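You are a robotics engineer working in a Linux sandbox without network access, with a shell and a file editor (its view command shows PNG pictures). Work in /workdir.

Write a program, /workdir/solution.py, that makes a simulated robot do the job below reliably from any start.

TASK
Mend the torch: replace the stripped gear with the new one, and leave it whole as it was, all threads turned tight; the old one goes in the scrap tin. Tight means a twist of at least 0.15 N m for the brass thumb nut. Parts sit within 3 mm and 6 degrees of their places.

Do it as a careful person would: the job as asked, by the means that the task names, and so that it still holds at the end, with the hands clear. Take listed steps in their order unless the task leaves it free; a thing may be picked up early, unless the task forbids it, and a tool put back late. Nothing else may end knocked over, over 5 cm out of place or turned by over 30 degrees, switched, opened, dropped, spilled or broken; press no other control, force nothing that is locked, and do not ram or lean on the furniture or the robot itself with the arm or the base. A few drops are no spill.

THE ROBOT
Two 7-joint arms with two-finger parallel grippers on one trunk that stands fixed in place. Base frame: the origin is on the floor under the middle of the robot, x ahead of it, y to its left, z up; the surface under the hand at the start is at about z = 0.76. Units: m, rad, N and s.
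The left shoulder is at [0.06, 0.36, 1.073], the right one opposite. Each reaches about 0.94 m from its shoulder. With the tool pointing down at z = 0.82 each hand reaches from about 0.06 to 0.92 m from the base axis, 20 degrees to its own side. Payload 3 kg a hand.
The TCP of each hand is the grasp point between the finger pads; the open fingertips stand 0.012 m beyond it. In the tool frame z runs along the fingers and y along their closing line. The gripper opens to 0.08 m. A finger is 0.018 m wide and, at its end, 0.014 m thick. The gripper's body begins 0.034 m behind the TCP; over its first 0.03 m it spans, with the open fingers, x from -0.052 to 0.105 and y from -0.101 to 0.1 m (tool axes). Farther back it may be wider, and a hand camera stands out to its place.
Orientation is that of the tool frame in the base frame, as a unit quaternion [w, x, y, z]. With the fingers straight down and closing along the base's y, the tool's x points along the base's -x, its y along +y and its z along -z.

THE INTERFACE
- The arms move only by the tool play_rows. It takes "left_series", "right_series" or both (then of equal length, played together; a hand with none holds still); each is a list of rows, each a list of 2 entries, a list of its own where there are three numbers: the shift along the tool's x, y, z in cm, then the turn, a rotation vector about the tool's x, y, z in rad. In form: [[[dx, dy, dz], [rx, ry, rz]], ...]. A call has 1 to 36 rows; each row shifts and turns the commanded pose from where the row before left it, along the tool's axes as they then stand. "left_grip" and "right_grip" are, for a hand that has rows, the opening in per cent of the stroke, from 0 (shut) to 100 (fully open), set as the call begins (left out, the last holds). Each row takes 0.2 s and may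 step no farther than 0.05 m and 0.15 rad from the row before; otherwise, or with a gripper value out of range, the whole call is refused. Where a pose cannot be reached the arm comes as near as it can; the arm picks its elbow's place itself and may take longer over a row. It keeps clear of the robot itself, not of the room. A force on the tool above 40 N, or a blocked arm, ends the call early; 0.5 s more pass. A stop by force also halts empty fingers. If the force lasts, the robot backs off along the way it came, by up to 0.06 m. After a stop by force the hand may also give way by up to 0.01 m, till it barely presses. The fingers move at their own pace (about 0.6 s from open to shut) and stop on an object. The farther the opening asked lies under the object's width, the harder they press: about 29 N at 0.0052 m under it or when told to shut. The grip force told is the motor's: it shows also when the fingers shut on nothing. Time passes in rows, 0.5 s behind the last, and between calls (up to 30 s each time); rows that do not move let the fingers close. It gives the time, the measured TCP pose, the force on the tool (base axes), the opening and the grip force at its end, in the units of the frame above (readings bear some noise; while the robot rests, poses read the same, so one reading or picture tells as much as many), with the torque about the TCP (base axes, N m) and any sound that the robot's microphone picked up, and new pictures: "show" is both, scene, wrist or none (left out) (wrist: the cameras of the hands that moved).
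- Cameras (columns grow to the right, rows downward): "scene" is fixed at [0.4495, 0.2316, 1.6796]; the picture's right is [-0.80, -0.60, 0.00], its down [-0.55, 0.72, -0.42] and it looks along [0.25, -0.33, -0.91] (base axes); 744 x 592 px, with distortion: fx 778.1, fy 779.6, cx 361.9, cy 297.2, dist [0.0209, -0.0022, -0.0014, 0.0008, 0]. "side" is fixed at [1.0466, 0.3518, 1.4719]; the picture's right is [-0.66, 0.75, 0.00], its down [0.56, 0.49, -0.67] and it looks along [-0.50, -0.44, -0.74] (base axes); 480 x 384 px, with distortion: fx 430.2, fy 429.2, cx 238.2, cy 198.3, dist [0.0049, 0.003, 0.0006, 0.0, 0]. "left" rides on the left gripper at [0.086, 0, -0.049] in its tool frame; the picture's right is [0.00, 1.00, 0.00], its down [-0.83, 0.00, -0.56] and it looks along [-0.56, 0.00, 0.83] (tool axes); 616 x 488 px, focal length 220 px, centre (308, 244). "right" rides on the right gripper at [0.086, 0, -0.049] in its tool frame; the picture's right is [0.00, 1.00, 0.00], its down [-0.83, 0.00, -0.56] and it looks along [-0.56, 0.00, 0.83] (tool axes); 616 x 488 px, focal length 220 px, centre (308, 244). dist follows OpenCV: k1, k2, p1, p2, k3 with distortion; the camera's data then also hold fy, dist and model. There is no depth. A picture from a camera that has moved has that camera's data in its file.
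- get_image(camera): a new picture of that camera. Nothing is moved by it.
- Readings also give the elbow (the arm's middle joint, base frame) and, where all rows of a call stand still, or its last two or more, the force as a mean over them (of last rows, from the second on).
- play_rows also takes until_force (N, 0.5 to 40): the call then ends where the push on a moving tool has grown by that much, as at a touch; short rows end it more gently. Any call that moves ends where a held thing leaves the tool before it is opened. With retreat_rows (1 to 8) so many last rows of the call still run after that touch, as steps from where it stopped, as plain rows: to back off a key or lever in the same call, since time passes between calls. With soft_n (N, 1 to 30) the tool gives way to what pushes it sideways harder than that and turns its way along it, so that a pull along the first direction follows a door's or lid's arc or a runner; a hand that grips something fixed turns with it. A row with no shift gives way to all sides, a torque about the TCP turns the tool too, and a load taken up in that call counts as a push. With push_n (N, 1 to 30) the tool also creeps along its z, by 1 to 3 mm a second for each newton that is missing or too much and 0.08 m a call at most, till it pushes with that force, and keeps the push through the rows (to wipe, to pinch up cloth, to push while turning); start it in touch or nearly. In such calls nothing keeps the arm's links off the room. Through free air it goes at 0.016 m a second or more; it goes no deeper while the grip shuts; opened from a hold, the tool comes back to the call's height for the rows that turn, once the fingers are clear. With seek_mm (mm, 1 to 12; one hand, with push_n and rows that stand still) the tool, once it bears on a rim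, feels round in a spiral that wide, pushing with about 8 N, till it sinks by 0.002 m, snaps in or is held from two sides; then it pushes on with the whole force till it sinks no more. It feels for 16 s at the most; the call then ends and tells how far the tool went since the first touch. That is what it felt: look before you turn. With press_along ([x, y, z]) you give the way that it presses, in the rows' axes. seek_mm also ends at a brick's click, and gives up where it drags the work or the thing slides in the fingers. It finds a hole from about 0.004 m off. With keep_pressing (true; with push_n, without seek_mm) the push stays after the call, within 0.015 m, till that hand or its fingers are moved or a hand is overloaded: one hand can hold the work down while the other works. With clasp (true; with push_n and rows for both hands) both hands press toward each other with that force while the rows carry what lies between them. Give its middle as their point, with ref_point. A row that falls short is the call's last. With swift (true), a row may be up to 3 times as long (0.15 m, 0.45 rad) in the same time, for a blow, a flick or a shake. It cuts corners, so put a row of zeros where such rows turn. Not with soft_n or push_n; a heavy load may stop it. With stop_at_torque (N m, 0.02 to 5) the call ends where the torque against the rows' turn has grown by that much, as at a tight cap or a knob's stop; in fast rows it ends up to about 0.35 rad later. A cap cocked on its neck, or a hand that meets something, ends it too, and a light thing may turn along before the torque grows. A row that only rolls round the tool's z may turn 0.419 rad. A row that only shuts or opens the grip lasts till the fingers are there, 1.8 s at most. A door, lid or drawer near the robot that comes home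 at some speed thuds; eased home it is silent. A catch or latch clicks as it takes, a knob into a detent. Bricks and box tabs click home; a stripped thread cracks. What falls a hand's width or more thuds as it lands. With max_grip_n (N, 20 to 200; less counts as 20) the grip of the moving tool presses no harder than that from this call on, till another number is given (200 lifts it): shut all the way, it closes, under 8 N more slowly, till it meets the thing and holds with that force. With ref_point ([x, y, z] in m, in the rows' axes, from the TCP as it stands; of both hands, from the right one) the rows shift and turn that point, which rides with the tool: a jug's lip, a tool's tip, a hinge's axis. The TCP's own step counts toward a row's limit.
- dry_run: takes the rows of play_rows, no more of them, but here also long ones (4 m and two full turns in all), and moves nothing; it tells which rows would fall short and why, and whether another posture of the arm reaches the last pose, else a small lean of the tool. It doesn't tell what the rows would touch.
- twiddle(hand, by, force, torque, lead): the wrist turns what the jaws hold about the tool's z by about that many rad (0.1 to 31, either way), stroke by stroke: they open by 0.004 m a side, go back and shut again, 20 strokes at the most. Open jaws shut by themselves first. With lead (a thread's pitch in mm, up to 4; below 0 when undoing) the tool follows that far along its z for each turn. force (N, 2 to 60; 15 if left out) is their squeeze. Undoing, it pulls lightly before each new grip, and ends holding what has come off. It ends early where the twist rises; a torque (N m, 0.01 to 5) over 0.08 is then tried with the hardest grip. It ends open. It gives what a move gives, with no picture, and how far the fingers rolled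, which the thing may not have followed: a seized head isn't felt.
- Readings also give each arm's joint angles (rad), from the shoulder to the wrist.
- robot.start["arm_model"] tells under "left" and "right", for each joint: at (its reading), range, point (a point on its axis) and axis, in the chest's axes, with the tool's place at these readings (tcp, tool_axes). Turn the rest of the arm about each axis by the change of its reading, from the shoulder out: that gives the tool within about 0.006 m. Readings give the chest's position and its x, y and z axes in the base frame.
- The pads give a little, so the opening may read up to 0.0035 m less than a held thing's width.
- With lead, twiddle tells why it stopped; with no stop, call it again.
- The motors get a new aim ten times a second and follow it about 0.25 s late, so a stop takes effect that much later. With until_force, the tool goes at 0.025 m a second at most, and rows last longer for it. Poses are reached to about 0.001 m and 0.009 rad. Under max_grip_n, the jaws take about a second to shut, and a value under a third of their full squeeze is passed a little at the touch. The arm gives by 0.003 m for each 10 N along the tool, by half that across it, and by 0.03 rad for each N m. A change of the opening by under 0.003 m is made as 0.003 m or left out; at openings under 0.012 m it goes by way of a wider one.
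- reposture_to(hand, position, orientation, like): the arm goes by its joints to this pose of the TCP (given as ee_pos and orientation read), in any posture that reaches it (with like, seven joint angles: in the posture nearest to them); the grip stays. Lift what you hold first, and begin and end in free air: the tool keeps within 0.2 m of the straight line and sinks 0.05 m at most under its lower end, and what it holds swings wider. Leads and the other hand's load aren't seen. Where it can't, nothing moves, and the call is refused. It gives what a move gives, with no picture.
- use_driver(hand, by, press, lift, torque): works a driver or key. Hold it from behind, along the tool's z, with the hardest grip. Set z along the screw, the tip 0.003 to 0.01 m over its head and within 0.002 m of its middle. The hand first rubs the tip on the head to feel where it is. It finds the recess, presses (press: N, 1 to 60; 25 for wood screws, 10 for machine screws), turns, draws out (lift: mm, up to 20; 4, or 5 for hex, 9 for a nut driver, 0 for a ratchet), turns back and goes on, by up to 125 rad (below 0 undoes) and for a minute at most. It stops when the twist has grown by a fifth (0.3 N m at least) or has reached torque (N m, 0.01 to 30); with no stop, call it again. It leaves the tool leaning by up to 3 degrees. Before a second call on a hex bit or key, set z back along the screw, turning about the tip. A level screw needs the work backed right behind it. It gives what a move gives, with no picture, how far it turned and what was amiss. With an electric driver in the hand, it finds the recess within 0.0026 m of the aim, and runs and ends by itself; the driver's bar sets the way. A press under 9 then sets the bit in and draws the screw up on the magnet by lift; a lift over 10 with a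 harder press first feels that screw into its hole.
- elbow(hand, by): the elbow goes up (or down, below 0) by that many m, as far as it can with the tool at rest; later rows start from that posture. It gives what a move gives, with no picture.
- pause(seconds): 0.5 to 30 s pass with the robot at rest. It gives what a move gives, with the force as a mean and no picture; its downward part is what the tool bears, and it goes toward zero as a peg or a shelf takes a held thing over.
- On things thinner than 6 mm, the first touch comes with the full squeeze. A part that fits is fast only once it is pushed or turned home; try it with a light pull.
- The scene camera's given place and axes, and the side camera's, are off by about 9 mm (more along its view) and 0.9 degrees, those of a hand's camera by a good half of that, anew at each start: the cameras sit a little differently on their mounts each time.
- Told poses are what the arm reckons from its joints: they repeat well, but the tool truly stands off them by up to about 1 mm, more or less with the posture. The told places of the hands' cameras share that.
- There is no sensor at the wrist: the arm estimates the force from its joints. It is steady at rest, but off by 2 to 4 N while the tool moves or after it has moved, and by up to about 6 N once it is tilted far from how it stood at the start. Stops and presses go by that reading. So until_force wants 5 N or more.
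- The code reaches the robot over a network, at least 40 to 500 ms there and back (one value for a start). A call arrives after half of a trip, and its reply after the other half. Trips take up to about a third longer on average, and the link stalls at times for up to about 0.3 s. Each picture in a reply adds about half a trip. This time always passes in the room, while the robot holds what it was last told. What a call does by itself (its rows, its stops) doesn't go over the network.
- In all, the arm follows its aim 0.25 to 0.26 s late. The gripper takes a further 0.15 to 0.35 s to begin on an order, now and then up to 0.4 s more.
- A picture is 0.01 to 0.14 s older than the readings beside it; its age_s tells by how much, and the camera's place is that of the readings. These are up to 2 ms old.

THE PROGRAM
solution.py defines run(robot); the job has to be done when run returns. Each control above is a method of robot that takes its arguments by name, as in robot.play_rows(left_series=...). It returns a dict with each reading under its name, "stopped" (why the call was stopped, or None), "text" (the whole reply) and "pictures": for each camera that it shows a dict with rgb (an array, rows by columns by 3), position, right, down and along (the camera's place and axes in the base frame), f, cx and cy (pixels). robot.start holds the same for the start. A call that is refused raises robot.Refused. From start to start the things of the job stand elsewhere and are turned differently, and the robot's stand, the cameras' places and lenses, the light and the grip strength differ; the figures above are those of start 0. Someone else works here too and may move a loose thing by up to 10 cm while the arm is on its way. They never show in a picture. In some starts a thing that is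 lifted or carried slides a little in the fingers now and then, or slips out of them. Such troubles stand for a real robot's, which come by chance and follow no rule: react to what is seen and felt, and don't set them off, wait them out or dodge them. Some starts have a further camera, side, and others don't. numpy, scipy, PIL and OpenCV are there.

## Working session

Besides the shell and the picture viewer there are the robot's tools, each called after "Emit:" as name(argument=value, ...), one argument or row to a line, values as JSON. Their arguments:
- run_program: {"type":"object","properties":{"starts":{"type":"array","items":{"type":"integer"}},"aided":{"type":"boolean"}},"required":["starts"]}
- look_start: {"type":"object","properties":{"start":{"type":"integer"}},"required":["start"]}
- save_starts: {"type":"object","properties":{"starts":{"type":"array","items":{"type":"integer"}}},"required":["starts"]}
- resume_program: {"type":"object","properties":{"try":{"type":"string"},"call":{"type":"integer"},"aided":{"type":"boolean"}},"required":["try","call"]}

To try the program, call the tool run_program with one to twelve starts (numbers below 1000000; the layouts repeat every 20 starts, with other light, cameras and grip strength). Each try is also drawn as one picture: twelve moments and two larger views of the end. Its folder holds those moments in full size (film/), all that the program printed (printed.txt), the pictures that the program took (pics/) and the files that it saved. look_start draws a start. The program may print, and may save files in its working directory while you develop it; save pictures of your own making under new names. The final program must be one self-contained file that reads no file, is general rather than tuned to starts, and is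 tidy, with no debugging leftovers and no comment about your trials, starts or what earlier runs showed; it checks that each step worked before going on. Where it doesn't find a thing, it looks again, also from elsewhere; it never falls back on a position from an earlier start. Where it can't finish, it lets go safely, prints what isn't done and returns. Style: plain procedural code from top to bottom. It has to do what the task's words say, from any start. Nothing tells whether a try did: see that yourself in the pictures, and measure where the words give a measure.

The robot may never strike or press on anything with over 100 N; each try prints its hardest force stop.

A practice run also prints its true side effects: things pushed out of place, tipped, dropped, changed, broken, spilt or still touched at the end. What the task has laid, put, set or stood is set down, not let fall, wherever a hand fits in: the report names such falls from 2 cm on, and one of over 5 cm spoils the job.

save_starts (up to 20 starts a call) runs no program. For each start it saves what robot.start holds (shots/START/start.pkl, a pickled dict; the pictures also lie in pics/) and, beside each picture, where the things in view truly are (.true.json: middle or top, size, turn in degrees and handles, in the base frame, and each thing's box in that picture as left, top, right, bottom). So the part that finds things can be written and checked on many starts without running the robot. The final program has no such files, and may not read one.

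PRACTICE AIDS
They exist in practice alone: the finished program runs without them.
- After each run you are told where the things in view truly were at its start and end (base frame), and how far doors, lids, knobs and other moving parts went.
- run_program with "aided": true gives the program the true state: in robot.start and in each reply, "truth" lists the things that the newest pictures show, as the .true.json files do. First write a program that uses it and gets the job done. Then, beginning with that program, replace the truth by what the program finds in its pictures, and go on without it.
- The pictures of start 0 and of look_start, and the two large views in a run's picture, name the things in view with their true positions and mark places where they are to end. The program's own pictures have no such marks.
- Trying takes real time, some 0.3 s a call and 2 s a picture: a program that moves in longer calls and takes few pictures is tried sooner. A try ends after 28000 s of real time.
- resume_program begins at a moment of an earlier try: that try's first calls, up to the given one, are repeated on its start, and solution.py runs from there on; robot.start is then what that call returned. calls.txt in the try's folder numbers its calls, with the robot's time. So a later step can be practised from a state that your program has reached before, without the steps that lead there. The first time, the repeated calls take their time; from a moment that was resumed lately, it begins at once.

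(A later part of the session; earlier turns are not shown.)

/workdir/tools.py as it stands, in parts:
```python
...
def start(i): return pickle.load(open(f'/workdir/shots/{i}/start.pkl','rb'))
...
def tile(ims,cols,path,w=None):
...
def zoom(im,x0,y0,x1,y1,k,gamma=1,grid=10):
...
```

```bash
cd /workdir; cat > fcal.py <<'E'
from calib import *
from scipy.ndimage import map_coordinates
np.set_printoptions(precision=5,suppress=True,linewidth=200)
M0=np.array([.086,0,-.0486]); ca,sa=.8269,.5623
A0=np.array([[0,1,0],[-ca,0,-sa],[-sa,0,ca]]).T; A0/=np.linalg.norm(A0,axis=0)
F=220.4; C=np.array([307.5,243.5])
def px(P,m):
    Q=(P-M0-m[:3])@(Rot.from_rotvec(m[3:]).as_matrix()@A0); return C+F*Q[...,:2]/Q[...,2:]
def back(uv,x,m):
    d=Rot.from_rotvec(m[3:]).as_matrix()@A0@np.r_[(np.array(uv)-C)/F,1]; o=M0+m[:3]; return o+d*(x-o[0])/d[0]
def prep(rgb): return cv2.GaussianBlur(rgb.astype(np.float32),(0,0),.6)
def search(img,uv,n,pol,R):
    s=np.arange(-R-1,R+1.01,.5); X=(uv[:,None]+n[:,None]*s[None,:,None]).astype(np.float32)
    v=cv2.remap(img,X[...,0],X[...,1],cv2.INTER_CUBIC,borderMode=cv2.BORDER_REPLICATE)
    d=v[:,2:]-v[:,:-2]; s=s[1:-1]
    g=np.where(pol[:,None]==0,np.linalg.norm(d,axis=2),d.sum(2)*pol[:,None]/1.732)
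    k=1+np.argmax((g*np.exp(-.5*(s/R)**2))[:,1:-1],1); i=np.arange(len(k))
    a,b,c=g[i,k-1],g[i,k],g[i,k+1]; ok=(b>=a)&(b>=c)&(b>8)
    return s[k]+.25*(c-a)/np.maximum(2*b-a-c,1e-6),ok*np.minimum(b/25,1)
def pts(Ls,w):
    P=[];D=[];I=[];Sd=[]
    for k,(a,b,pol,n) in enumerate(Ls):
        t=np.linspace(.08,.92,n)[:,None]
        for sd in (-1,1):
            p=a+(b-a)*t; p=p+[0,(w/2 if k<len(Ls)-1 else 0),0]; P.append(p*[1,sd,1]); D.append(np.tile((b-a)*[1,sd,1],(n,1))); I+=[k]*n; Sd+=[sd]*n
    return np.vstack(P),np.vstack(D),np.array(I),np.array(Sd)
def measure(img,Ls,w,m,R):
    P,D,I,Sd=pts(Ls,w); uv=px(P,m); t=px(P+D*.01,m)-uv; t/=np.linalg.norm(t,axis=1)[:,None]; n=np.c_[t[:,1],-t[:,0]]*-Sd[:,None]
    e,wt=search(img,uv,n,np.array([Ls[k][2] for k in I]),R)
    hb=px(Ls[-1][0],m)[1]
    wt*=(uv[:,1]<486)&((I==len(Ls)-1)|(uv[:,1]<hb-4))
    return uv+n*e[:,None],n,wt,e
def coarse(img,Ls,w):
    g=cv2.GaussianBlur(img,(0,0),1.2); gx=cv2.Sobel(g,-1,1,0)/8; gy=cv2.Sobel(g,-1,0,1)/8
    P,D,I,Sd=pts(Ls,w); m=np.zeros(6); uv=px(P,m); t=px(P+D*.01,m)-uv; t/=np.linalg.norm(t,axis=1)[:,None]; n=np.c_[t[:,1],-t[:,0]]*-Sd[:,None]
    pol=np.array([Ls[k][2] for k in I]); G=np.stack(np.meshgrid(*[np.arange(-.012,.0121,.001)]*3),-1).reshape(-1,3)
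    U=px(P[None]-G[:,None],m).round().astype(int); U[...,0]=U[...,0].clip(0,615); U[...,1]=U[...,1].clip(0,487)
    d=gx.mean(2)[U[...,1],U[...,0]]*n[:,0]+gy.mean(2)[U[...,1],U[...,0]]*n[:,1]
    sc=np.tanh(np.where(pol==0,abs(d)*.7,d*pol)/10).mean(1); return np.r_[G[sc.argmax()],0,0,0]
def fitm(ims,Ls,m,Rs=(4,3,2,2)):
    for R in Rs:
        ob=[(pts(Ls,w)[0],)+measure(im,Ls,w,m,R) for im,w in ims]
        f=lambda x:np.concatenate([((px(P,x)-q)*n).sum(1)*wt for P,q,n,wt,e in ob]+[x/[.005,.005,.005,.008,.008,.008]*.3])
        r=least_squares(f,m,loss='cauchy',f_scale=R/5,x_scale=.001); m=r.x
    return m,ob
def draw(rgb,Ls,w,m):
    z=zoom(rgb,30,290,590,488,3,grid=0)
    for u,v in px(pts(Ls,w)[0],m): cv2.circle(z,(int((u-30+.5)*3),int((v-290+.5)*3)),1,(0,255,0),-1)
    return z
def groups():
    G={}
    for i in range(20):
        s=start(i)
        for h in ('left','right'): G[i,h]=[(prep(s['pictures'][h]['rgb']),s[h+'_grip_width'])]
    for i in (2,5,8,13,17,19):
        for f in sorted(glob.glob(f'runs/009_start{i}/[st][lr0-9]*.pkl')):
            c=pickle.load(open(f,'rb')); h='right' if 'sr' in os.path.basename(f) else 'left'; G[i,h].append((prep(c['rgb']),c['w'][h]))
    return G
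if __name__=='__main__':
    m=np.array([-.0005,.0003,.003,0,0,0.]); w=.0799
    raw=[((187.5,322.5),.009,(211,322.6),.009,1,8),((187.5,323),.009,(170.5,357.5),.009,-1,14),((172,359),.009,(186.5,379.5),-.009,-1,10),((187,379.8),-.009,(207,379.8),-.009,-1,8),
     ((207.5,379),-.009,(212.5,363),-.009,-1,6),((175,324),.009,(155,358),.009,0,12),((152,359),.009,(84,412),.009,0,20),((83,413),.009,(47,464),.009,0,12),((186,382),-.009,(145,428),-.009,0,16),((153.5,442),-.009,(143.5,465),-.009,0,6)]
    Ls=[]
    for a,xa,b,xb,pol,n in raw: Ls.append([back(a,xa,m)*[1,-1,1]-[0,w/2,0],back(b,xb,m)*[1,-1,1]-[0,w/2,0],pol,n])
    Ls.append([back((300,467.5),.032,m)*[1,0,1],back((60,467.5),.032,m)*[1,-1,1],0,16])
    for l in Ls: print(l)
    pickle.dump(Ls,open('Ls0.pkl','wb'))
    G=groups(); out=[]
    for k in [(0,'left'),(3,'left'),(5,'left'),(4,'left')]:
        m=coarse(G[k][0][0],Ls,.08); m,ob=fitm(G[k][:1],Ls,m); print(k,m,np.mean(abs(ob[0][4])<.7)); out.append(draw(G[k][0][0].clip(0,255).astype(np.uint8),Ls,.08,m))
    tile(out[1:3],1,'v/a.png')
E
python3 fcal.py
```

```text
[array([0.009  , 0.00825, 0.01011]), array([ 0.009  , -0.00126,  0.01006]), 1, 8]
[array([0.009  , 0.00815, 0.00988]), array([ 0.009  ,  0.00778, -0.00418]), -1, 14]
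[array([ 0.009  ,  0.00699, -0.00471]), array([-0.009  ,  0.00812, -0.00331]), -1, 10]
[array([-0.009  ,  0.00787, -0.00343]), array([-0.009  , -0.00012, -0.00343]), -1, 8]
[array([-0.009  , -0.0002 , -0.00313]), array([-0.009  ,  0.00005,  0.00321]), -1, 6]
[array([0.009  , 0.01296, 0.00941]), array([ 0.009  ,  0.01311, -0.00435]), 0, 12]
[array([ 0.009  ,  0.01396, -0.00471]), array([ 0.009  ,  0.02469, -0.02017]), 0, 20]
[array([ 0.009  ,  0.02478, -0.02042]), array([ 0.009  ,  0.02482, -0.03105]), 0, 12]
[array([-0.009  ,  0.0079 , -0.00424]), array([-0.009  ,  0.01529, -0.01877]), 0, 16]
[array([-0.009  ,  0.01027, -0.02243]), array([-0.009  ,  0.01022, -0.02784]), 0, 6]
[array([ 0.032  , -0.     , -0.03586]), array([ 0.032  ,  0.04253, -0.03586]), 0, 16]
(0, 'left') [-0.01086 -0.00398  0.00421 -0.00931 -0.00177  0.00342] 0.546875
(3, 'left') [-0.00151  0.00529 -0.00501 -0.00225  0.01442 -0.00325] 0.59765625
(5, 'left') [-0.00905  0.00094  0.00797 -0.01585  0.0078  -0.00625] 0.6796875
(4, 'left') [-0.005    0.00128 -0.00502 -0.00954  0.00659 -0.01669] 0.609375
```

View /workdir/v/a.png

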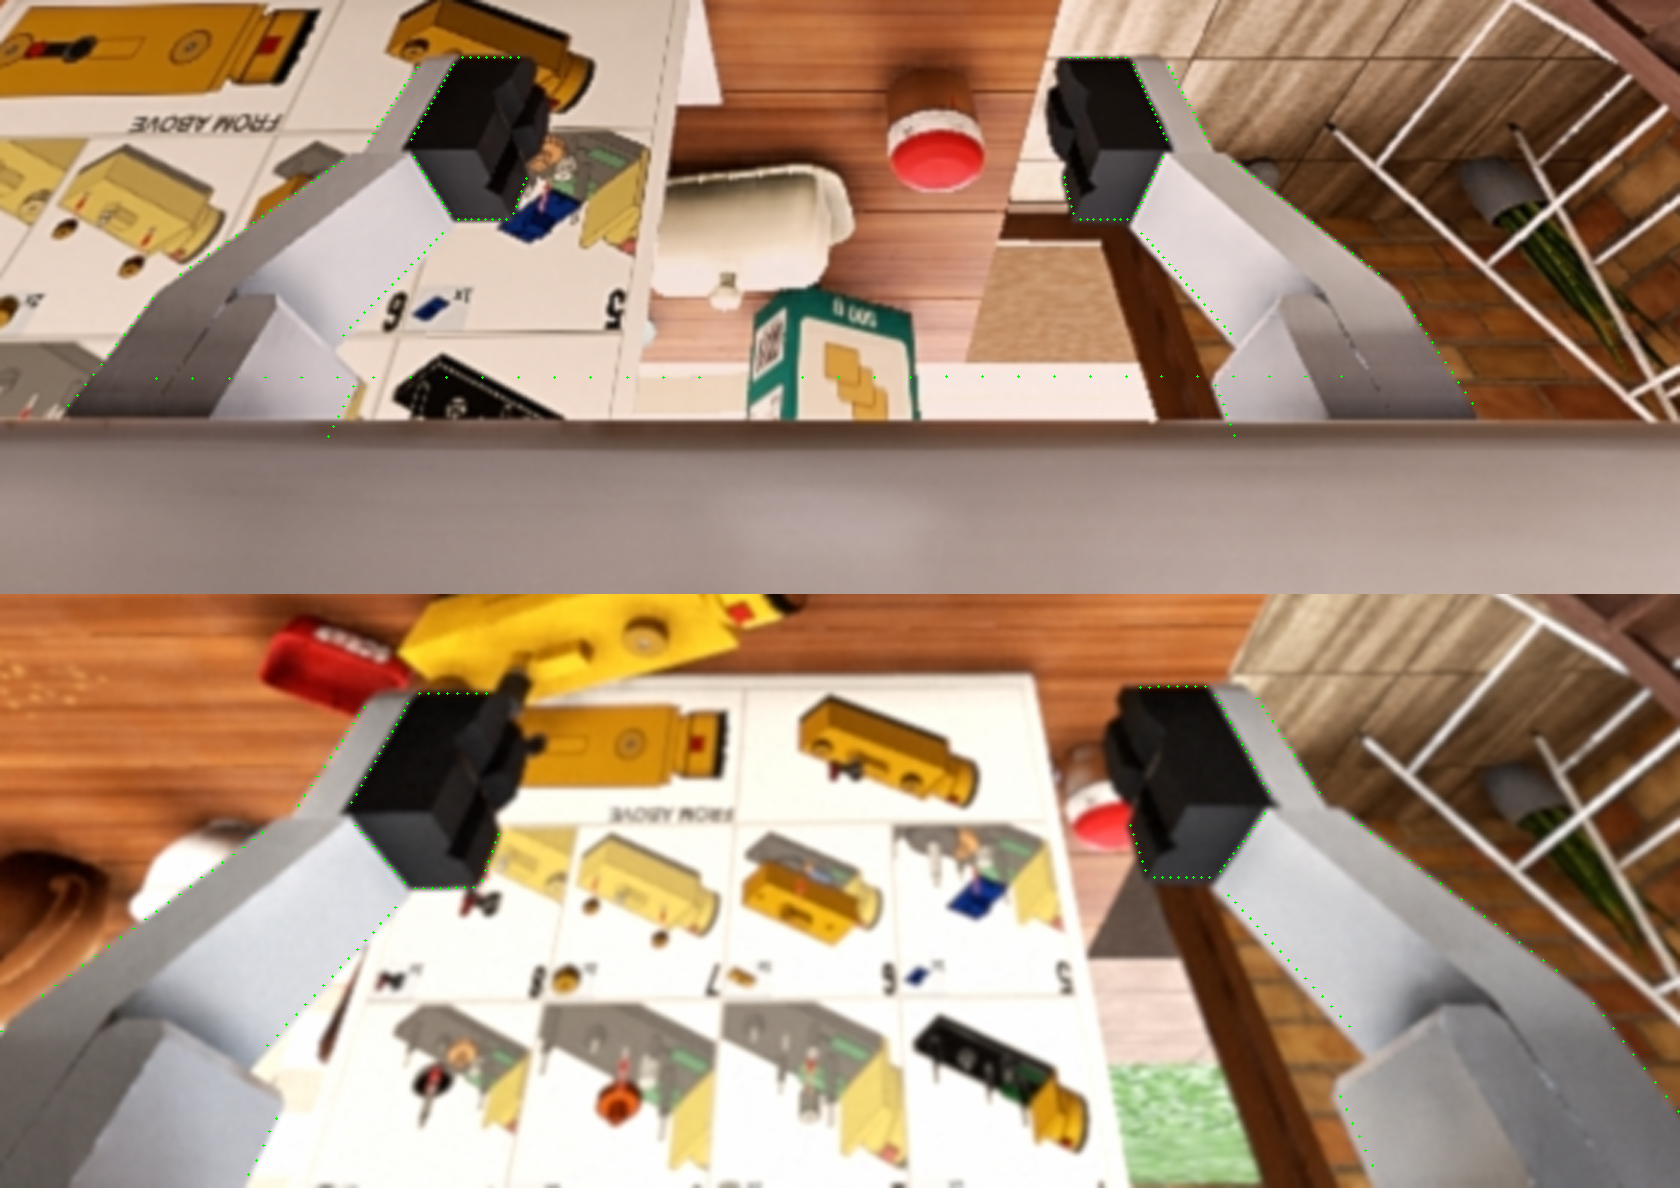

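```bash
cd /workdir; cat > fcal2.py <<'E'
from fcal import *
import fcal
from scipy.sparse import lil_matrix
Ls=pickle.load(open('Ls0.pkl','rb')); body=Ls[-1]
Ls[-1][3]=1
G=groups(); K=list(G)
ms={}
for k in K:
    m=coarse(G[k][0][0],Ls,.08); ms[k]=fitm(G[k],Ls,m)[0]
x0=np.array([l[:2] for l in Ls[:-1]]).ravel(); nl=len(x0)
for it in range(3):
    obs=[(j,w)+measure(im,Ls,w,ms[k],[3,2,2][it]) for j,k in enumerate(K) for im,w in G[k]]
    _,_,I,Sd=pts(Ls,0); keep=I<len(Ls)-1
    def mk(x): return [[a,b,l[2],l[3]] for (a,b),l in zip(x[:nl].reshape(-1,2,3),Ls)]+[Ls[-1]]
    def f(x):
        P0=pts(mk(x),0)[0]; o=[]
        for j,w,q,n,wt,e in obs:
            P=P0+np.outer(Sd,[0,w/2,0]); o.append((((px(P,x[nl+6*j:nl+6*j+6])-q)*n).sum(1)*wt)[keep])
        return np.concatenate(o+[(x[:nl]-x0)/.002*.3,(x[nl:].reshape(-1,6)/[.004,.004,.004,.007,.007,.007]*.3).ravel()])
    x=np.r_[np.array([l[:2] for l in Ls[:-1]]).ravel(),np.concatenate([ms[k] for k in K])]
    N=keep.sum(); Sp=lil_matrix((len(f(x)),len(x)),dtype=int)
    for t,o in enumerate(obs):
        Sp[t*N:t*N+N,nl+6*o[0]:nl+6*o[0]+6]=1
        for l in range(nl//6): Sp[t*N+np.where(I[keep]==l)[0],6*l:6*l+6]=1
    for i in range(len(x)): Sp[len(obs)*N+i,i]=1
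    from scipy.optimize._numdiff import approx_derivative, group_columns
    Sp=Sp.tocsr(); gr=group_columns(Sp)
    for s in range(6):
        r=f(x); J=approx_derivative(f,x,abs_step=1e-6,method='2-point',sparsity=(Sp,gr)); W=1/(1+(r/.4)**2); W[len(obs)*N:]=1
        JW=J.multiply(W[:,None]).tocsr(); x=x-np.linalg.solve((J.T@JW).toarray(),JW.T@r)
    Ls=mk(x); ms={k:x[nl+6*j:nl+6*j+6] for j,k in enumerate(K)}
    r=f(x)[:len(obs)*N].reshape(len(obs),N); print(np.median(abs(r[r!=0])))
for l,L_ in enumerate(Ls[:-1]):
    rr=r[:,I[keep]==l]; sd=Sd[keep][I[keep]==l]; print(L_[0]*1000,L_[1]*1000,'%.2f %.2f'%(np.median(abs(rr[rr!=0])),np.mean(rr!=0)),'side bias %.2f'%np.median(rr[:,sd>0][rr[:,sd>0]!=0]))
m=np.array(list(ms.values())); print(m.mean(0),m.std(0),abs(m).max(0))
for k in [(2,'left'),(13,'left')]:
    print(ms[k]); print(np.array([fitm([g],Ls,ms[k],(2,2))[0]-ms[k] for g in G[k]]).std(0))
pickle.dump((Ls,ms),open('Ls1.pkl','wb'))
E
time OMP_NUM_THREADS=1 python3 fcal2.py
```

```text
0.1852888840852101
0.17812179287570729
0.17543894961265494
[ 7.3257   8.85033 11.86782] [ 6.46856 -0.45315 12.29837] 0.19 0.87 side bias -0.01
[9.25949 9.34287 6.31865] [ 9.50998  9.33511 -6.29   ] 0.14 0.89 side bias -0.02
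[ 8.4734   7.95034 -5.20259] [-9.89604  7.92125 -5.20115] 0.09 0.94 side bias 0.03
[-8.36853  7.80925 -4.74162] [-8.70732 -0.21293 -4.38313] 0.14 0.79 side bias 0.00
[-8.30909  0.10866 -1.84766] [-8.30204  0.23129  3.08987] 0.24 0.76 side bias 0.01
[ 9.02774 14.46508 13.23104] [ 9.26717 14.46127 -0.47143] 0.24 0.86 side bias -0.02
[ 9.02338 12.9257  -0.39158] [ 10.64772  23.45194 -18.6715 ] 0.20 0.86 side bias 0.01
[ 10.8533   25.28729 -21.4797 ] [ 10.91983  25.24431 -31.88344] 0.19 0.79 side bias 0.02
[-8.77511  8.18701 -5.46908] [ -9.90868  16.15815 -19.1042 ] 0.20 0.83 side bias -0.00
[ -9.88796  11.72535 -22.91669] [-10.16532  11.62582 -28.00469] 0.29 0.43 side bias -0.05
[-0.00005  0.00037 -0.00042 -0.00034 -0.00005  0.0017 ] [0.00469 0.00349 0.00524 0.00515 0.0054  0.00556] [0.01032 0.00847 0.01034 0.01348 0.01331 0.01357]
[-0.00362 -0.00128  0.00137  0.00538  0.00532 -0.00022]
[0.00011 0.0003  0.00035 0.00137 0.00365 0.00244]
[ 0.00595  0.00647 -0.00896 -0.00538  0.00621 -0.00289]
[0.00017 0.00037 0.00034 0.00176 0.00317 0.00264]
real	0m29.075s
user	0m23.398s
sys	0m5.646s
```

```bash
cd /workdir && ls && cat xlib.py && cat e.py
```

```text
Ls0.pkl
Ls1.pkl
calib.py
e.py
fcal.py
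fcal2.py
he14.npy
pics
runs
shots
show.py
solution.py
start0
tools.py
v
xlib.py
import numpy as np, pickle, cv2
from scipy.spatial.transform import Rotation as Rot
np.set_printoptions(precision=4,suppress=True,linewidth=200)
S={}
def init(robot):
    S['robot']=robot; S['r']=robot.start; S['n']=0; S['truth']={}
    note(robot.start,'start',quiet=True)
def note(r,tag,h=None,quiet=False):
    S['r']=r
    for o in r.get('truth') or []:
        S['truth'].setdefault(o['name'],[])
    tr=r.get('truth')
    if tr:
        for n in {o['name'] for o in tr}: S['truth'][n]=[o for o in tr if o['name']==n]
    if h and not quiet:
        p,R=pose(h)
        extra=[l for l in r['text'].split('\n') if not l.startswith(('clock','left_','right_','chest','left joints allow','right joints allow'))]
        print(f"[{r['clock']:.1f}] {tag} {h} p={p} yaw={np.degrees(np.arctan2(-R[1,0],-R[0,0])):.1f} z={R[:,2][:2]} F={r[h+'_ft_force']} T={r[h+'_ft_torque']} w={r[h+'_grip_width']} g={r[h+'_grasp_force']} stop={r['stopped']} {extra}")
    return r
def pose(h):
    r=S['r']; q=r[h+'_orientation']
    return np.array(r[h+'_ee_pos']),Rot.from_quat([q[1],q[2],q[3],q[0]]).as_matrix()
def down(yaw,tilt=0,tdir=0):
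    R=Rot.from_euler('z',yaw).as_matrix()@np.diag([-1.,1,-1])
    ax=np.array([np.sin(tdir),-np.cos(tdir),0])
    return Rot.from_rotvec(ax*tilt).as_matrix()@R
def rows(p0,R0,way,step,astep):
    out=[]
    for p1,R1 in way:
        rv=Rot.from_matrix(R0.T@R1).as_rotvec()
        n=max(1,int(np.ceil(max(np.linalg.norm(p1-p0)/step,np.linalg.norm(rv)/astep))))
        for k in range(n):
            Rk=R0@Rot.from_rotvec(rv*k/n).as_matrix()
            out.append([(Rk.T@(p1-p0)/n*100).tolist(),(rv/n).tolist()])
        p0,R0=p1,R1
    return out
def go(h,p,R=None,step=.03,astep=.12,grip=None,tag='go',tail=0,**kw):
    p0,R0=pose(h)
    R=R0 if R is None else R
    rs=rows(p0,R0,[(np.array(p,float),R)],step,astep)+[[[0,0,0],[0,0,0]]]*tail
    if grip is not None: kw[h+'_grip']=grip/.0008
    while rs:
        r=S['robot'].play_rows(**{h+'_series':rs[:36]},**kw); rs=rs[36:]
        note(r,tag,h)
        if r['stopped']: break
    return r
def up(h,dz,**kw): return go(h,pose(h)[0]+[0,0,dz],**kw)
def grip(h,w,n=1,**kw):
    return note(S['robot'].play_rows(**{h+'_series':[[[0,0,0],[0,0,0]]]*n,h+'_grip':w/.0008},**kw),'grip',h)
def pic(cam,name):
    keep=S['r']; r=S['robot'].get_image(camera=cam); note(r,'pic',quiet=True); S['r']=keep; S['tr']=r.get('truth')
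    c=dict(r['pictures'][cam]); c['pose']={h:pose(h) for h in ('left','right')}; c['truth']=r.get('truth'); c['w']={h:keep[h+'_grip_width'] for h in ('left','right')}
    pickle.dump(c,open(f'{name}.pkl','wb')); return c
def tw(h,**kw): return note(S['robot'].twiddle(hand=h,**kw),'twiddle',h)
def look(cam,name,*a):
    pic(cam,name); show_truth(*a)
def show_truth(*skip):
    for o in S.get('tr') or []:
        if any(k in o['name'] for k in (skip or ('torch','gear','nut','plate','pinion','blue','bridge','white'))): print('    ',o['name'],o.get('centre'),o.get('size'),'yaw',o.get('yaw'),'tilt',o.get('tilt'),o.get('foot_top_z'))
def frame(c,yaw):
    a=np.radians(yaw); ex=np.array([np.cos(a),np.sin(a),0]); ey=np.array([-np.sin(a),np.cos(a),0])
    return lambda x,y,z: np.array([c[0],c[1],0])+x*ex+y*ey+[0,0,z]
def run(robot):
    init(robot)
    import builtins; pr=builtins.print; builtins.print=lambda *a,**k:None
    c=S['truth']['torch cover'][0]; T=frame(c['centre'],c['yaw']); a=np.radians(c['yaw']); x=c['centre'][0]-.09
    go('left',[x,.38,1.0],down(0),grip=.08,tail=1); go('right',[x,-.08,1.0],down(0),grip=.08,tail=1); pic('left','sl0'); pic('right','sr0')
    go('right',[x,-.3,1.0],grip=.03,tail=1); pic('right','sr1'); go('right',[.45,-.4,1.05],grip=.012,tail=1); pic('right','sr2')
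    h='left'
    go(h,[x,.14,1.0],grip=.03,tail=1); pic(h,'sl1')
    go(h,T(0,-.02,.92),down(a+np.pi/2),grip=.012,tail=1); pic(h,'t0')
    go(h,T(-.06,0,.88),grip=.034,tail=1); pic(h,'t1')
    go(h,T(-.06,0,.85),tail=1); pic(h,'t2')
    go(h,T(-.04,-.01,.91),down(a+np.pi/4),tail=1); pic(h,'t3')
    go(h,T(.0,-.01,.92),down(a),grip=.024,tail=1); pic(h,'t4')
    go(h,T(.0,-.01,.92),down(a+np.radians(135)),grip=.05,tail=1); pic(h,'t5')
    go(h,T(.0,-.02,.91),down(a+np.pi/2,-.35,a+np.pi/2),grip=.07,tail=1); pic(h,'t6')
    go(h,T(.06,-.01,.88),down(a+np.pi/2),grip=.034,tail=1); pic(h,'t7'); pic('side','side')
```

```bash
cd /workdir && cat tools.py show.py calib.py fcal.py fcal2.py; ls runs* tries* 2>/dev/null | head -50
```

```text
import numpy as np, cv2, json, pickle, glob, os
from PIL import Image
def start(i): return pickle.load(open(f'/workdir/shots/{i}/start.pkl','rb'))
def truth(i):
    d={}
    for f in glob.glob(f'/workdir/shots/{i}/pics/*.true.json'):
        for o in json.load(open(f))['things']:
            n=o['name']
            if n in d and n=='brass thumb nut' and d[n]['centre']!=o['centre']: n+='2'
            d[n]=o
    return d
def loadpic(path):
    c=json.load(open(path[:-4]+'.json'))
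    for k in ('position','right','down','along','dist'):
        if k in c: c[k]=np.array(c[k],float)
    c['rgb']=np.array(Image.open(path).convert('RGB'))
    return c
def proj(c,P):
    P=np.asarray(P,float)-c['position']
    z=P@c['along']; x=P@c['right']/z; y=P@c['down']/z
    if 'dist' in c:
        k1,k2,p1,p2,k3=c['dist']; r=x*x+y*y; g=1+k1*r+k2*r*r+k3*r**3
        x,y=x*g+2*p1*x*y+p2*(r+2*x*x), y*g+p1*(r+2*y*y)+2*p2*x*y
    return np.stack([c['cx']+c['f']*x,c['cy']+c.get('fy',c['f'])*y],-1)
def ray(c,uv):
    uv=np.asarray(uv,float)
    x=(uv[...,0]-c['cx'])/c['f']; y=(uv[...,1]-c['cy'])/c.get('fy',c['f'])
    if 'dist' in c:
        k1,k2,p1,p2,k3=c['dist']; x0,y0=x,y
        for _ in range(5):
            r=x*x+y*y; g=1+k1*r+k2*r*r+k3*r**3
            x,y=(x0-2*p1*x*y-p2*(r+2*x*x))/g,(y0-p1*(r+2*y*y)-2*p2*x*y)/g
    return x[...,None]*c['right']+y[...,None]*c['down']+c['along']
def onz(c,uv,z):
    d=ray(c,uv); return c['position']+d*((z-c['position'][2])/d[...,2])[...,None]
def ortho(c,o,ex,ey,nx,ny):
    gx,gy=np.meshgrid(np.arange(nx),np.arange(ny))
    P=np.asarray(o)+gx[...,None]*np.asarray(ex)+gy[...,None]*np.asarray(ey)
    uv=proj(c,P).astype(np.float32)
    return cv2.remap(c['rgb'],uv[...,0],uv[...,1],cv2.INTER_CUBIC)
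def tile(ims,cols,path,w=None):
    if w: ims=[cv2.resize(i,(w,int(i.shape[0]*w/i.shape[1])),interpolation=cv2.INTER_AREA if i.shape[1]>w else cv2.INTER_CUBIC) for i in ims]
    H=max(i.shape[0] for i in ims); W=max(i.shape[1] for i in ims)
    rows=(len(ims)+cols-1)//cols
    o=np.zeros((rows*H,cols*W,3),np.uint8)
    for k,i in enumerate(ims):
        if i.ndim==2: i=np.dstack([i]*3)
        o[k//cols*H:k//cols*H+i.shape[0],k%cols*W:k%cols*W+i.shape[1]]=i
    Image.fromarray(o).save(path)
def label(im,t,xy=(3,14),col=(255,255,255),s=0.5):
    im=np.ascontiguousarray(im); cv2.putText(im,str(t),xy,0,s,col,1,cv2.LINE_AA); return im
def zoom(im,x0,y0,x1,y1,k,gamma=1,grid=10):
    z=cv2.resize(im[y0:y1,x0:x1],None,fx=k,fy=k,interpolation=cv2.INTER_CUBIC)
    z=np.ascontiguousarray((255*(z/255.)**gamma).astype(np.uint8))
    if grid:
        for x in range(-(-x0//grid)*grid,x1,grid):
            X=int((x-x0+.5)*k); cv2.line(z,(X,0),(X,8),(0,255,0)); 
            if x%(2*grid)==0: cv2.putText(z,str(x),(X-12,20),0,.4,(0,255,0))
        for y in range(-(-y0//grid)*grid,y1,grid):
            Y=int((y-y0+.5)*k); cv2.line(z,(0,Y),(8,Y),(0,255,0)); cv2.putText(z,str(y),(10,Y+4),0,.4,(0,255,0))
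    return z
import sys
from tools import *
d=sorted(glob.glob(f'runs/{sys.argv[1]}*'))[-1]
cols=int(sys.argv[2]); w=int(sys.argv[3])
tile([label(pickle.load(open(f'{d}/{n}.pkl','rb'))['rgb'].copy(),n,col=(0,255,0)) for n in sys.argv[4:]],cols,'v/a.png',w)
from tools import *
from scipy.spatial.transform import Rotation as Rot
from scipy.optimize import least_squares
def L(d,n): return pickle.load(open(glob.glob(f'runs/{d}*')[0]+f'/{n}.pkl','rb'))
def corr(c,x):
    A=np.array([c['right'],c['down'],c['along']]).T
    A2=A@Rot.from_rotvec(x[3:6]).as_matrix()
    return dict(c,position=c['position']+A@x[:3],right=A2[:,0],down=A2[:,1],along=A2[:,2])
if __name__=='__main__':
    P=[L('008',f'{t}{k}') for t in 'ace' for k in range(8)]+[L('008',n) for n in ('b0','b1','d0','d1')]+[L('007',f'a{k}') for k in range(6)]
    sift=cv2.SIFT_create(contrastThreshold=.015)
    F=[]
    for c in P:
        g=cv2.cvtColor(c['rgb'],cv2.COLOR_RGB2GRAY); m=np.ones_like(g); m[455:]=0; m[315:,130:480]=0
        k,d=sift.detectAndCompute(cv2.resize(g,None,fx=2,fy=2,interpolation=cv2.INTER_CUBIC),cv2.resize(m,None,fx=2,fy=2))
        F.append((np.array([p.pt for p in k])/2-.25-.125+.0,d))
    M=[]
    bf=cv2.BFMatcher()
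    for i in range(len(P)):
        for j in range(i):
            if np.linalg.norm(P[i]['position']-P[j]['position'])<.02 or P[i]['right']@P[j]['right']<-.3: continue
            m=[a for a,b in bf.knnMatch(F[i][1],F[j][1],k=2) if a.distance<.65*b.distance]
            if len(m)>5:
                a=F[i][0][[a.queryIdx for a in m]]; b=F[j][0][[a.trainIdx for a in m]]
                r1=ray(P[i],a); r2=ray(P[j],b); t=P[j]['position']-P[i]['position']; n1=np.cross(t,r1); n2=np.cross(t,r2)
                e=(n1*r2).sum(1)/np.sqrt((n1**2).sum(1)+(n2**2).sum(1))*220
                ok=(abs(e)<10)&(np.linalg.norm(a-b,axis=1)>5)
                if ok.sum()>5: M.append((i,j,a[ok][:60],b[ok][:60]))
    print(len(M),sum(len(m[2]) for m in M))
    def res(x):
        C=[]
        for k,c in enumerate(P):
            c=corr(c,x); c['position']=c['position']+x[9+3*k:12+3*k]; C.append(c)
        o=[]
        for i,j,a,b in M:
            r1=ray(C[i],a); r2=ray(C[j],b); t=C[j]['position']-C[i]['position']
            n1=np.cross(t,r1); n2=np.cross(t,r2)
            o.append((n1*r2).sum(1)/np.sqrt((n1**2).sum(1)+(n2**2).sum(1))*220)
        return np.concatenate(o+[x[9:]/.0003*.5,x[6:9]])
    x=np.zeros(9+3*len(P))
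    for s in (3,.5): r=least_squares(res,x,loss='soft_l1',f_scale=s,x_scale=np.r_[[.001]*3,[.01]*3,1,1,1,[.001]*(3*len(P))],max_nfev=8); x=r.x; print(x[:9],np.median(abs(r.fun)))
    print(x[9:].reshape(-1,3).std(0)); np.save('he14.npy',x[:9])
    c=P[0]; p,R=c['pose']['left']; print(R.T@(c['position']-p),R.T@c['right'],R.T@c['down'],R.T@c['along'])
from calib import *
from scipy.ndimage import map_coordinates
np.set_printoptions(precision=5,suppress=True,linewidth=200)
M0=np.array([.086,0,-.0486]); ca,sa=.8269,.5623
A0=np.array([[0,1,0],[-ca,0,-sa],[-sa,0,ca]]).T; A0/=np.linalg.norm(A0,axis=0)
F=220.4; C=np.array([307.5,243.5])
def px(P,m):
    Q=(P-M0-m[:3])@(Rot.from_rotvec(m[3:]).as_matrix()@A0); return C+F*Q[...,:2]/Q[...,2:]
def back(uv,x,m):
    d=Rot.from_rotvec(m[3:]).as_matrix()@A0@np.r_[(np.array(uv)-C)/F,1]; o=M0+m[:3]; return o+d*(x-o[0])/d[0]
def prep(rgb): return cv2.GaussianBlur(rgb.astype(np.float32),(0,0),.6)
def search(img,uv,n,pol,R):
    s=np.arange(-R-1,R+1.01,.5); X=(uv[:,None]+n[:,None]*s[None,:,None]).astype(np.float32)
    v=cv2.remap(img,X[...,0],X[...,1],cv2.INTER_CUBIC,borderMode=cv2.BORDER_REPLICATE)
    d=v[:,2:]-v[:,:-2]; s=s[1:-1]
    g=np.where(pol[:,None]==0,np.linalg.norm(d,axis=2),d.sum(2)*pol[:,None]/1.732)
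    k=1+np.argmax((g*np.exp(-.5*(s/R)**2))[:,1:-1],1); i=np.arange(len(k))
    a,b,c=g[i,k-1],g[i,k],g[i,k+1]; ok=(b>=a)&(b>=c)&(b>8)
    return s[k]+.25*(c-a)/np.maximum(2*b-a-c,1e-6),ok*np.minimum(b/25,1)
def pts(Ls,w):
    P=[];D=[];I=[];Sd=[]
    for k,(a,b,pol,n) in enumerate(Ls):
        t=np.linspace(.08,.92,n)[:,None]
        for sd in (-1,1):
            p=a+(b-a)*t; p=p+[0,(w/2 if k<len(Ls)-1 else 0),0]; P.append(p*[1,sd,1]); D.append(np.tile((b-a)*[1,sd,1],(n,1))); I+=[k]*n; Sd+=[sd]*n
    return np.vstack(P),np.vstack(D),np.array(I),np.array(Sd)
def measure(img,Ls,w,m,R):
    P,D,I,Sd=pts(Ls,w); uv=px(P,m); t=px(P+D*.01,m)-uv; t/=np.linalg.norm(t,axis=1)[:,None]; n=np.c_[t[:,1],-t[:,0]]*-Sd[:,None]
    e,wt=search(img,uv,n,np.array([Ls[k][2] for k in I]),R)
    hb=px(Ls[-1][0],m)[1]
    wt*=(uv[:,1]<486)&((I==len(Ls)-1)|(uv[:,1]<hb-4))
    return uv+n*e[:,None],n,wt,e
def coarse(img,Ls,w):
    g=cv2.GaussianBlur(img,(0,0),1.2); gx=cv2.Sobel(g,-1,1,0)/8; gy=cv2.Sobel(g,-1,0,1)/8
    P,D,I,Sd=pts(Ls,w); m=np.zeros(6); uv=px(P,m); t=px(P+D*.01,m)-uv; t/=np.linalg.norm(t,axis=1)[:,None]; n=np.c_[t[:,1],-t[:,0]]*-Sd[:,None]
    pol=np.array([Ls[k][2] for k in I]); G=np.stack(np.meshgrid(*[np.arange(-.012,.0121,.001)]*3),-1).reshape(-1,3)
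    U=px(P[None]-G[:,None],m).round().astype(int); U[...,0]=U[...,0].clip(0,615); U[...,1]=U[...,1].clip(0,487)
    d=gx.mean(2)[U[...,1],U[...,0]]*n[:,0]+gy.mean(2)[U[...,1],U[...,0]]*n[:,1]
    sc=np.tanh(np.where(pol==0,abs(d)*.7,d*pol)/10).mean(1); return np.r_[G[sc.argmax()],0,0,0]
def fitm(ims,Ls,m,Rs=(4,3,2,2)):
    for R in Rs:
        ob=[(pts(Ls,w)[0],)+measure(im,Ls,w,m,R) for im,w in ims]
        f=lambda x:np.concatenate([((px(P,x)-q)*n).sum(1)*wt for P,q,n,wt,e in ob]+[x/[.005,.005,.005,.008,.008,.008]*.3])
        r=least_squares(f,m,loss='cauchy',f_scale=R/5,x_scale=.001); m=r.x
    return m,ob
def draw(rgb,Ls,w,m):
    z=zoom(rgb,30,290,590,488,3,grid=0)
    for u,v in px(pts(Ls,w)[0],m): cv2.circle(z,(int((u-30+.5)*3),int((v-290+.5)*3)),1,(0,255,0),-1)
    return z
def groups():
    G={}
    for i in range(20):
        s=start(i)
        for h in ('left','right'): G[i,h]=[(prep(s['pictures'][h]['rgb']),s[h+'_grip_width'])]
    for i in (2,5,8,13,17,19):
        for f in sorted(glob.glob(f'runs/009_start{i}/[st][lr0-9]*.pkl')):
            c=pickle.load(open(f,'rb')); h='right' if 'sr' in os.path.basename(f) else 'left'; G[i,h].append((prep(c['rgb']),c['w'][h]))
    return G
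if __name__=='__main__':
    m=np.array([-.0005,.0003,.003,0,0,0.]); w=.0799
    raw=[((187.5,322.5),.009,(211,322.6),.009,1,8),((187.5,323),.009,(170.5,357.5),.009,-1,14),((172,359),.009,(186.5,379.5),-.009,-1,10),((187,379.8),-.009,(207,379.8),-.009,-1,8),
     ((207.5,379),-.009,(212.5,363),-.009,-1,6),((175,324),.009,(155,358),.009,0,12),((152,359),.009,(84,412),.009,0,20),((83,413),.009,(47,464),.009,0,12),((186,382),-.009,(145,428),-.009,0,16),((153.5,442),-.009,(143.5,465),-.009,0,6)]
    Ls=[]
    for a,xa,b,xb,pol,n in raw: Ls.append([back(a,xa,m)*[1,-1,1]-[0,w/2,0],back(b,xb,m)*[1,-1,1]-[0,w/2,0],pol,n])
    Ls.append([back((300,467.5),.032,m)*[1,0,1],back((60,467.5),.032,m)*[1,-1,1],0,16])
    for l in Ls: print(l)
    pickle.dump(Ls,open('Ls0.pkl','wb'))
    G=groups(); out=[]
    for k in [(0,'left'),(3,'left'),(5,'left'),(4,'left')]:
        m=coarse(G[k][0][0],Ls,.08); m,ob=fitm(G[k][:1],Ls,m); print(k,m,np.mean(abs(ob[0][4])<.7)); out.append(draw(G[k][0][0].clip(0,255).astype(np.uint8),Ls,.08,m))
    tile(out[1:3],1,'v/a.png')
from fcal import *
import fcal
from scipy.sparse import lil_matrix
Ls=pickle.load(open('Ls0.pkl','rb')); body=Ls[-1]
Ls[-1][3]=1
G=groups(); K=list(G)
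ms={}
for k in K:
    m=coarse(G[k][0][0],Ls,.08); ms[k]=fitm(G[k],Ls,m)[0]
x0=np.array([l[:2] for l in Ls[:-1]]).ravel(); nl=len(x0)
for it in range(3):
    obs=[(j,w)+measure(im,Ls,w,ms[k],[3,2,2][it]) for j,k in enumerate(K) for im,w in G[k]]
    _,_,I,Sd=pts(Ls,0); keep=I<len(Ls)-1
    def mk(x): return [[a,b,l[2],l[3]] for (a,b),l in zip(x[:nl].reshape(-1,2,3),Ls)]+[Ls[-1]]
    def f(x):
        P0=pts(mk(x),0)[0]; o=[]
        for j,w,q,n,wt,e in obs:
            P=P0+np.outer(Sd,[0,w/2,0]); o.append((((px(P,x[nl+6*j:nl+6*j+6])-q)*n).sum(1)*wt)[keep])
        return np.concatenate(o+[(x[:nl]-x0)/.002*.3,(x[nl:].reshape(-1,6)/[.004,.004,.004,.007,.007,.007]*.3).ravel()])
    x=np.r_[np.array([l[:2] for l in Ls[:-1]]).ravel(),np.concatenate([ms[k] for k in K])]
    N=keep.sum(); Sp=lil_matrix((len(f(x)),len(x)),dtype=int)
    for t,o in enumerate(obs):
        Sp[t*N:t*N+N,nl+6*o[0]:nl+6*o[0]+6]=1
        for l in range(nl//6): Sp[t*N+np.where(I[keep]==l)[0],6*l:6*l+6]=1
    for i in range(len(x)): Sp[len(obs)*N+i,i]=1
    from scipy.optimize._numdiff import approx_derivative, group_columns
    Sp=Sp.tocsr(); gr=group_columns(Sp)
    for s in range(6):
        r=f(x); J=approx_derivative(f,x,abs_step=1e-6,method='2-point',sparsity=(Sp,gr)); W=1/(1+(r/.4)**2); W[len(obs)*N:]=1
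        JW=J.multiply(W[:,None]).tocsr(); x=x-np.linalg.solve((J.T@JW).toarray(),JW.T@r)
    Ls=mk(x); ms={k:x[nl+6*j:nl+6*j+6] for j,k in enumerate(K)}
    r=f(x)[:len(obs)*N].reshape(len(obs),N); print(np.median(abs(r[r!=0])))
for l,L_ in enumerate(Ls[:-1]):
    rr=r[:,I[keep]==l]; sd=Sd[keep][I[keep]==l]; print(L_[0]*1000,L_[1]*1000,'%.2f %.2f'%(np.median(abs(rr[rr!=0])),np.mean(rr!=0)),'side bias %.2f'%np.median(rr[:,sd>0][rr[:,sd>0]!=0]))
m=np.array(list(ms.values())); print(m.mean(0),m.std(0),abs(m).max(0))
for k in [(2,'left'),(13,'left')]:
    print(ms[k]); print(np.array([fitm([g],Ls,ms[k],(2,2))[0]-ms[k] for g in G[k]]).std(0))
pickle.dump((Ls,ms),open('Ls1.pkl','wb'))
runs:
002_start14
003_start14
004_start14
005_start14
006_start14
007_start14
008_start14
009_start13
009_start17
009_start19
009_start2
009_start5
009_start8
```

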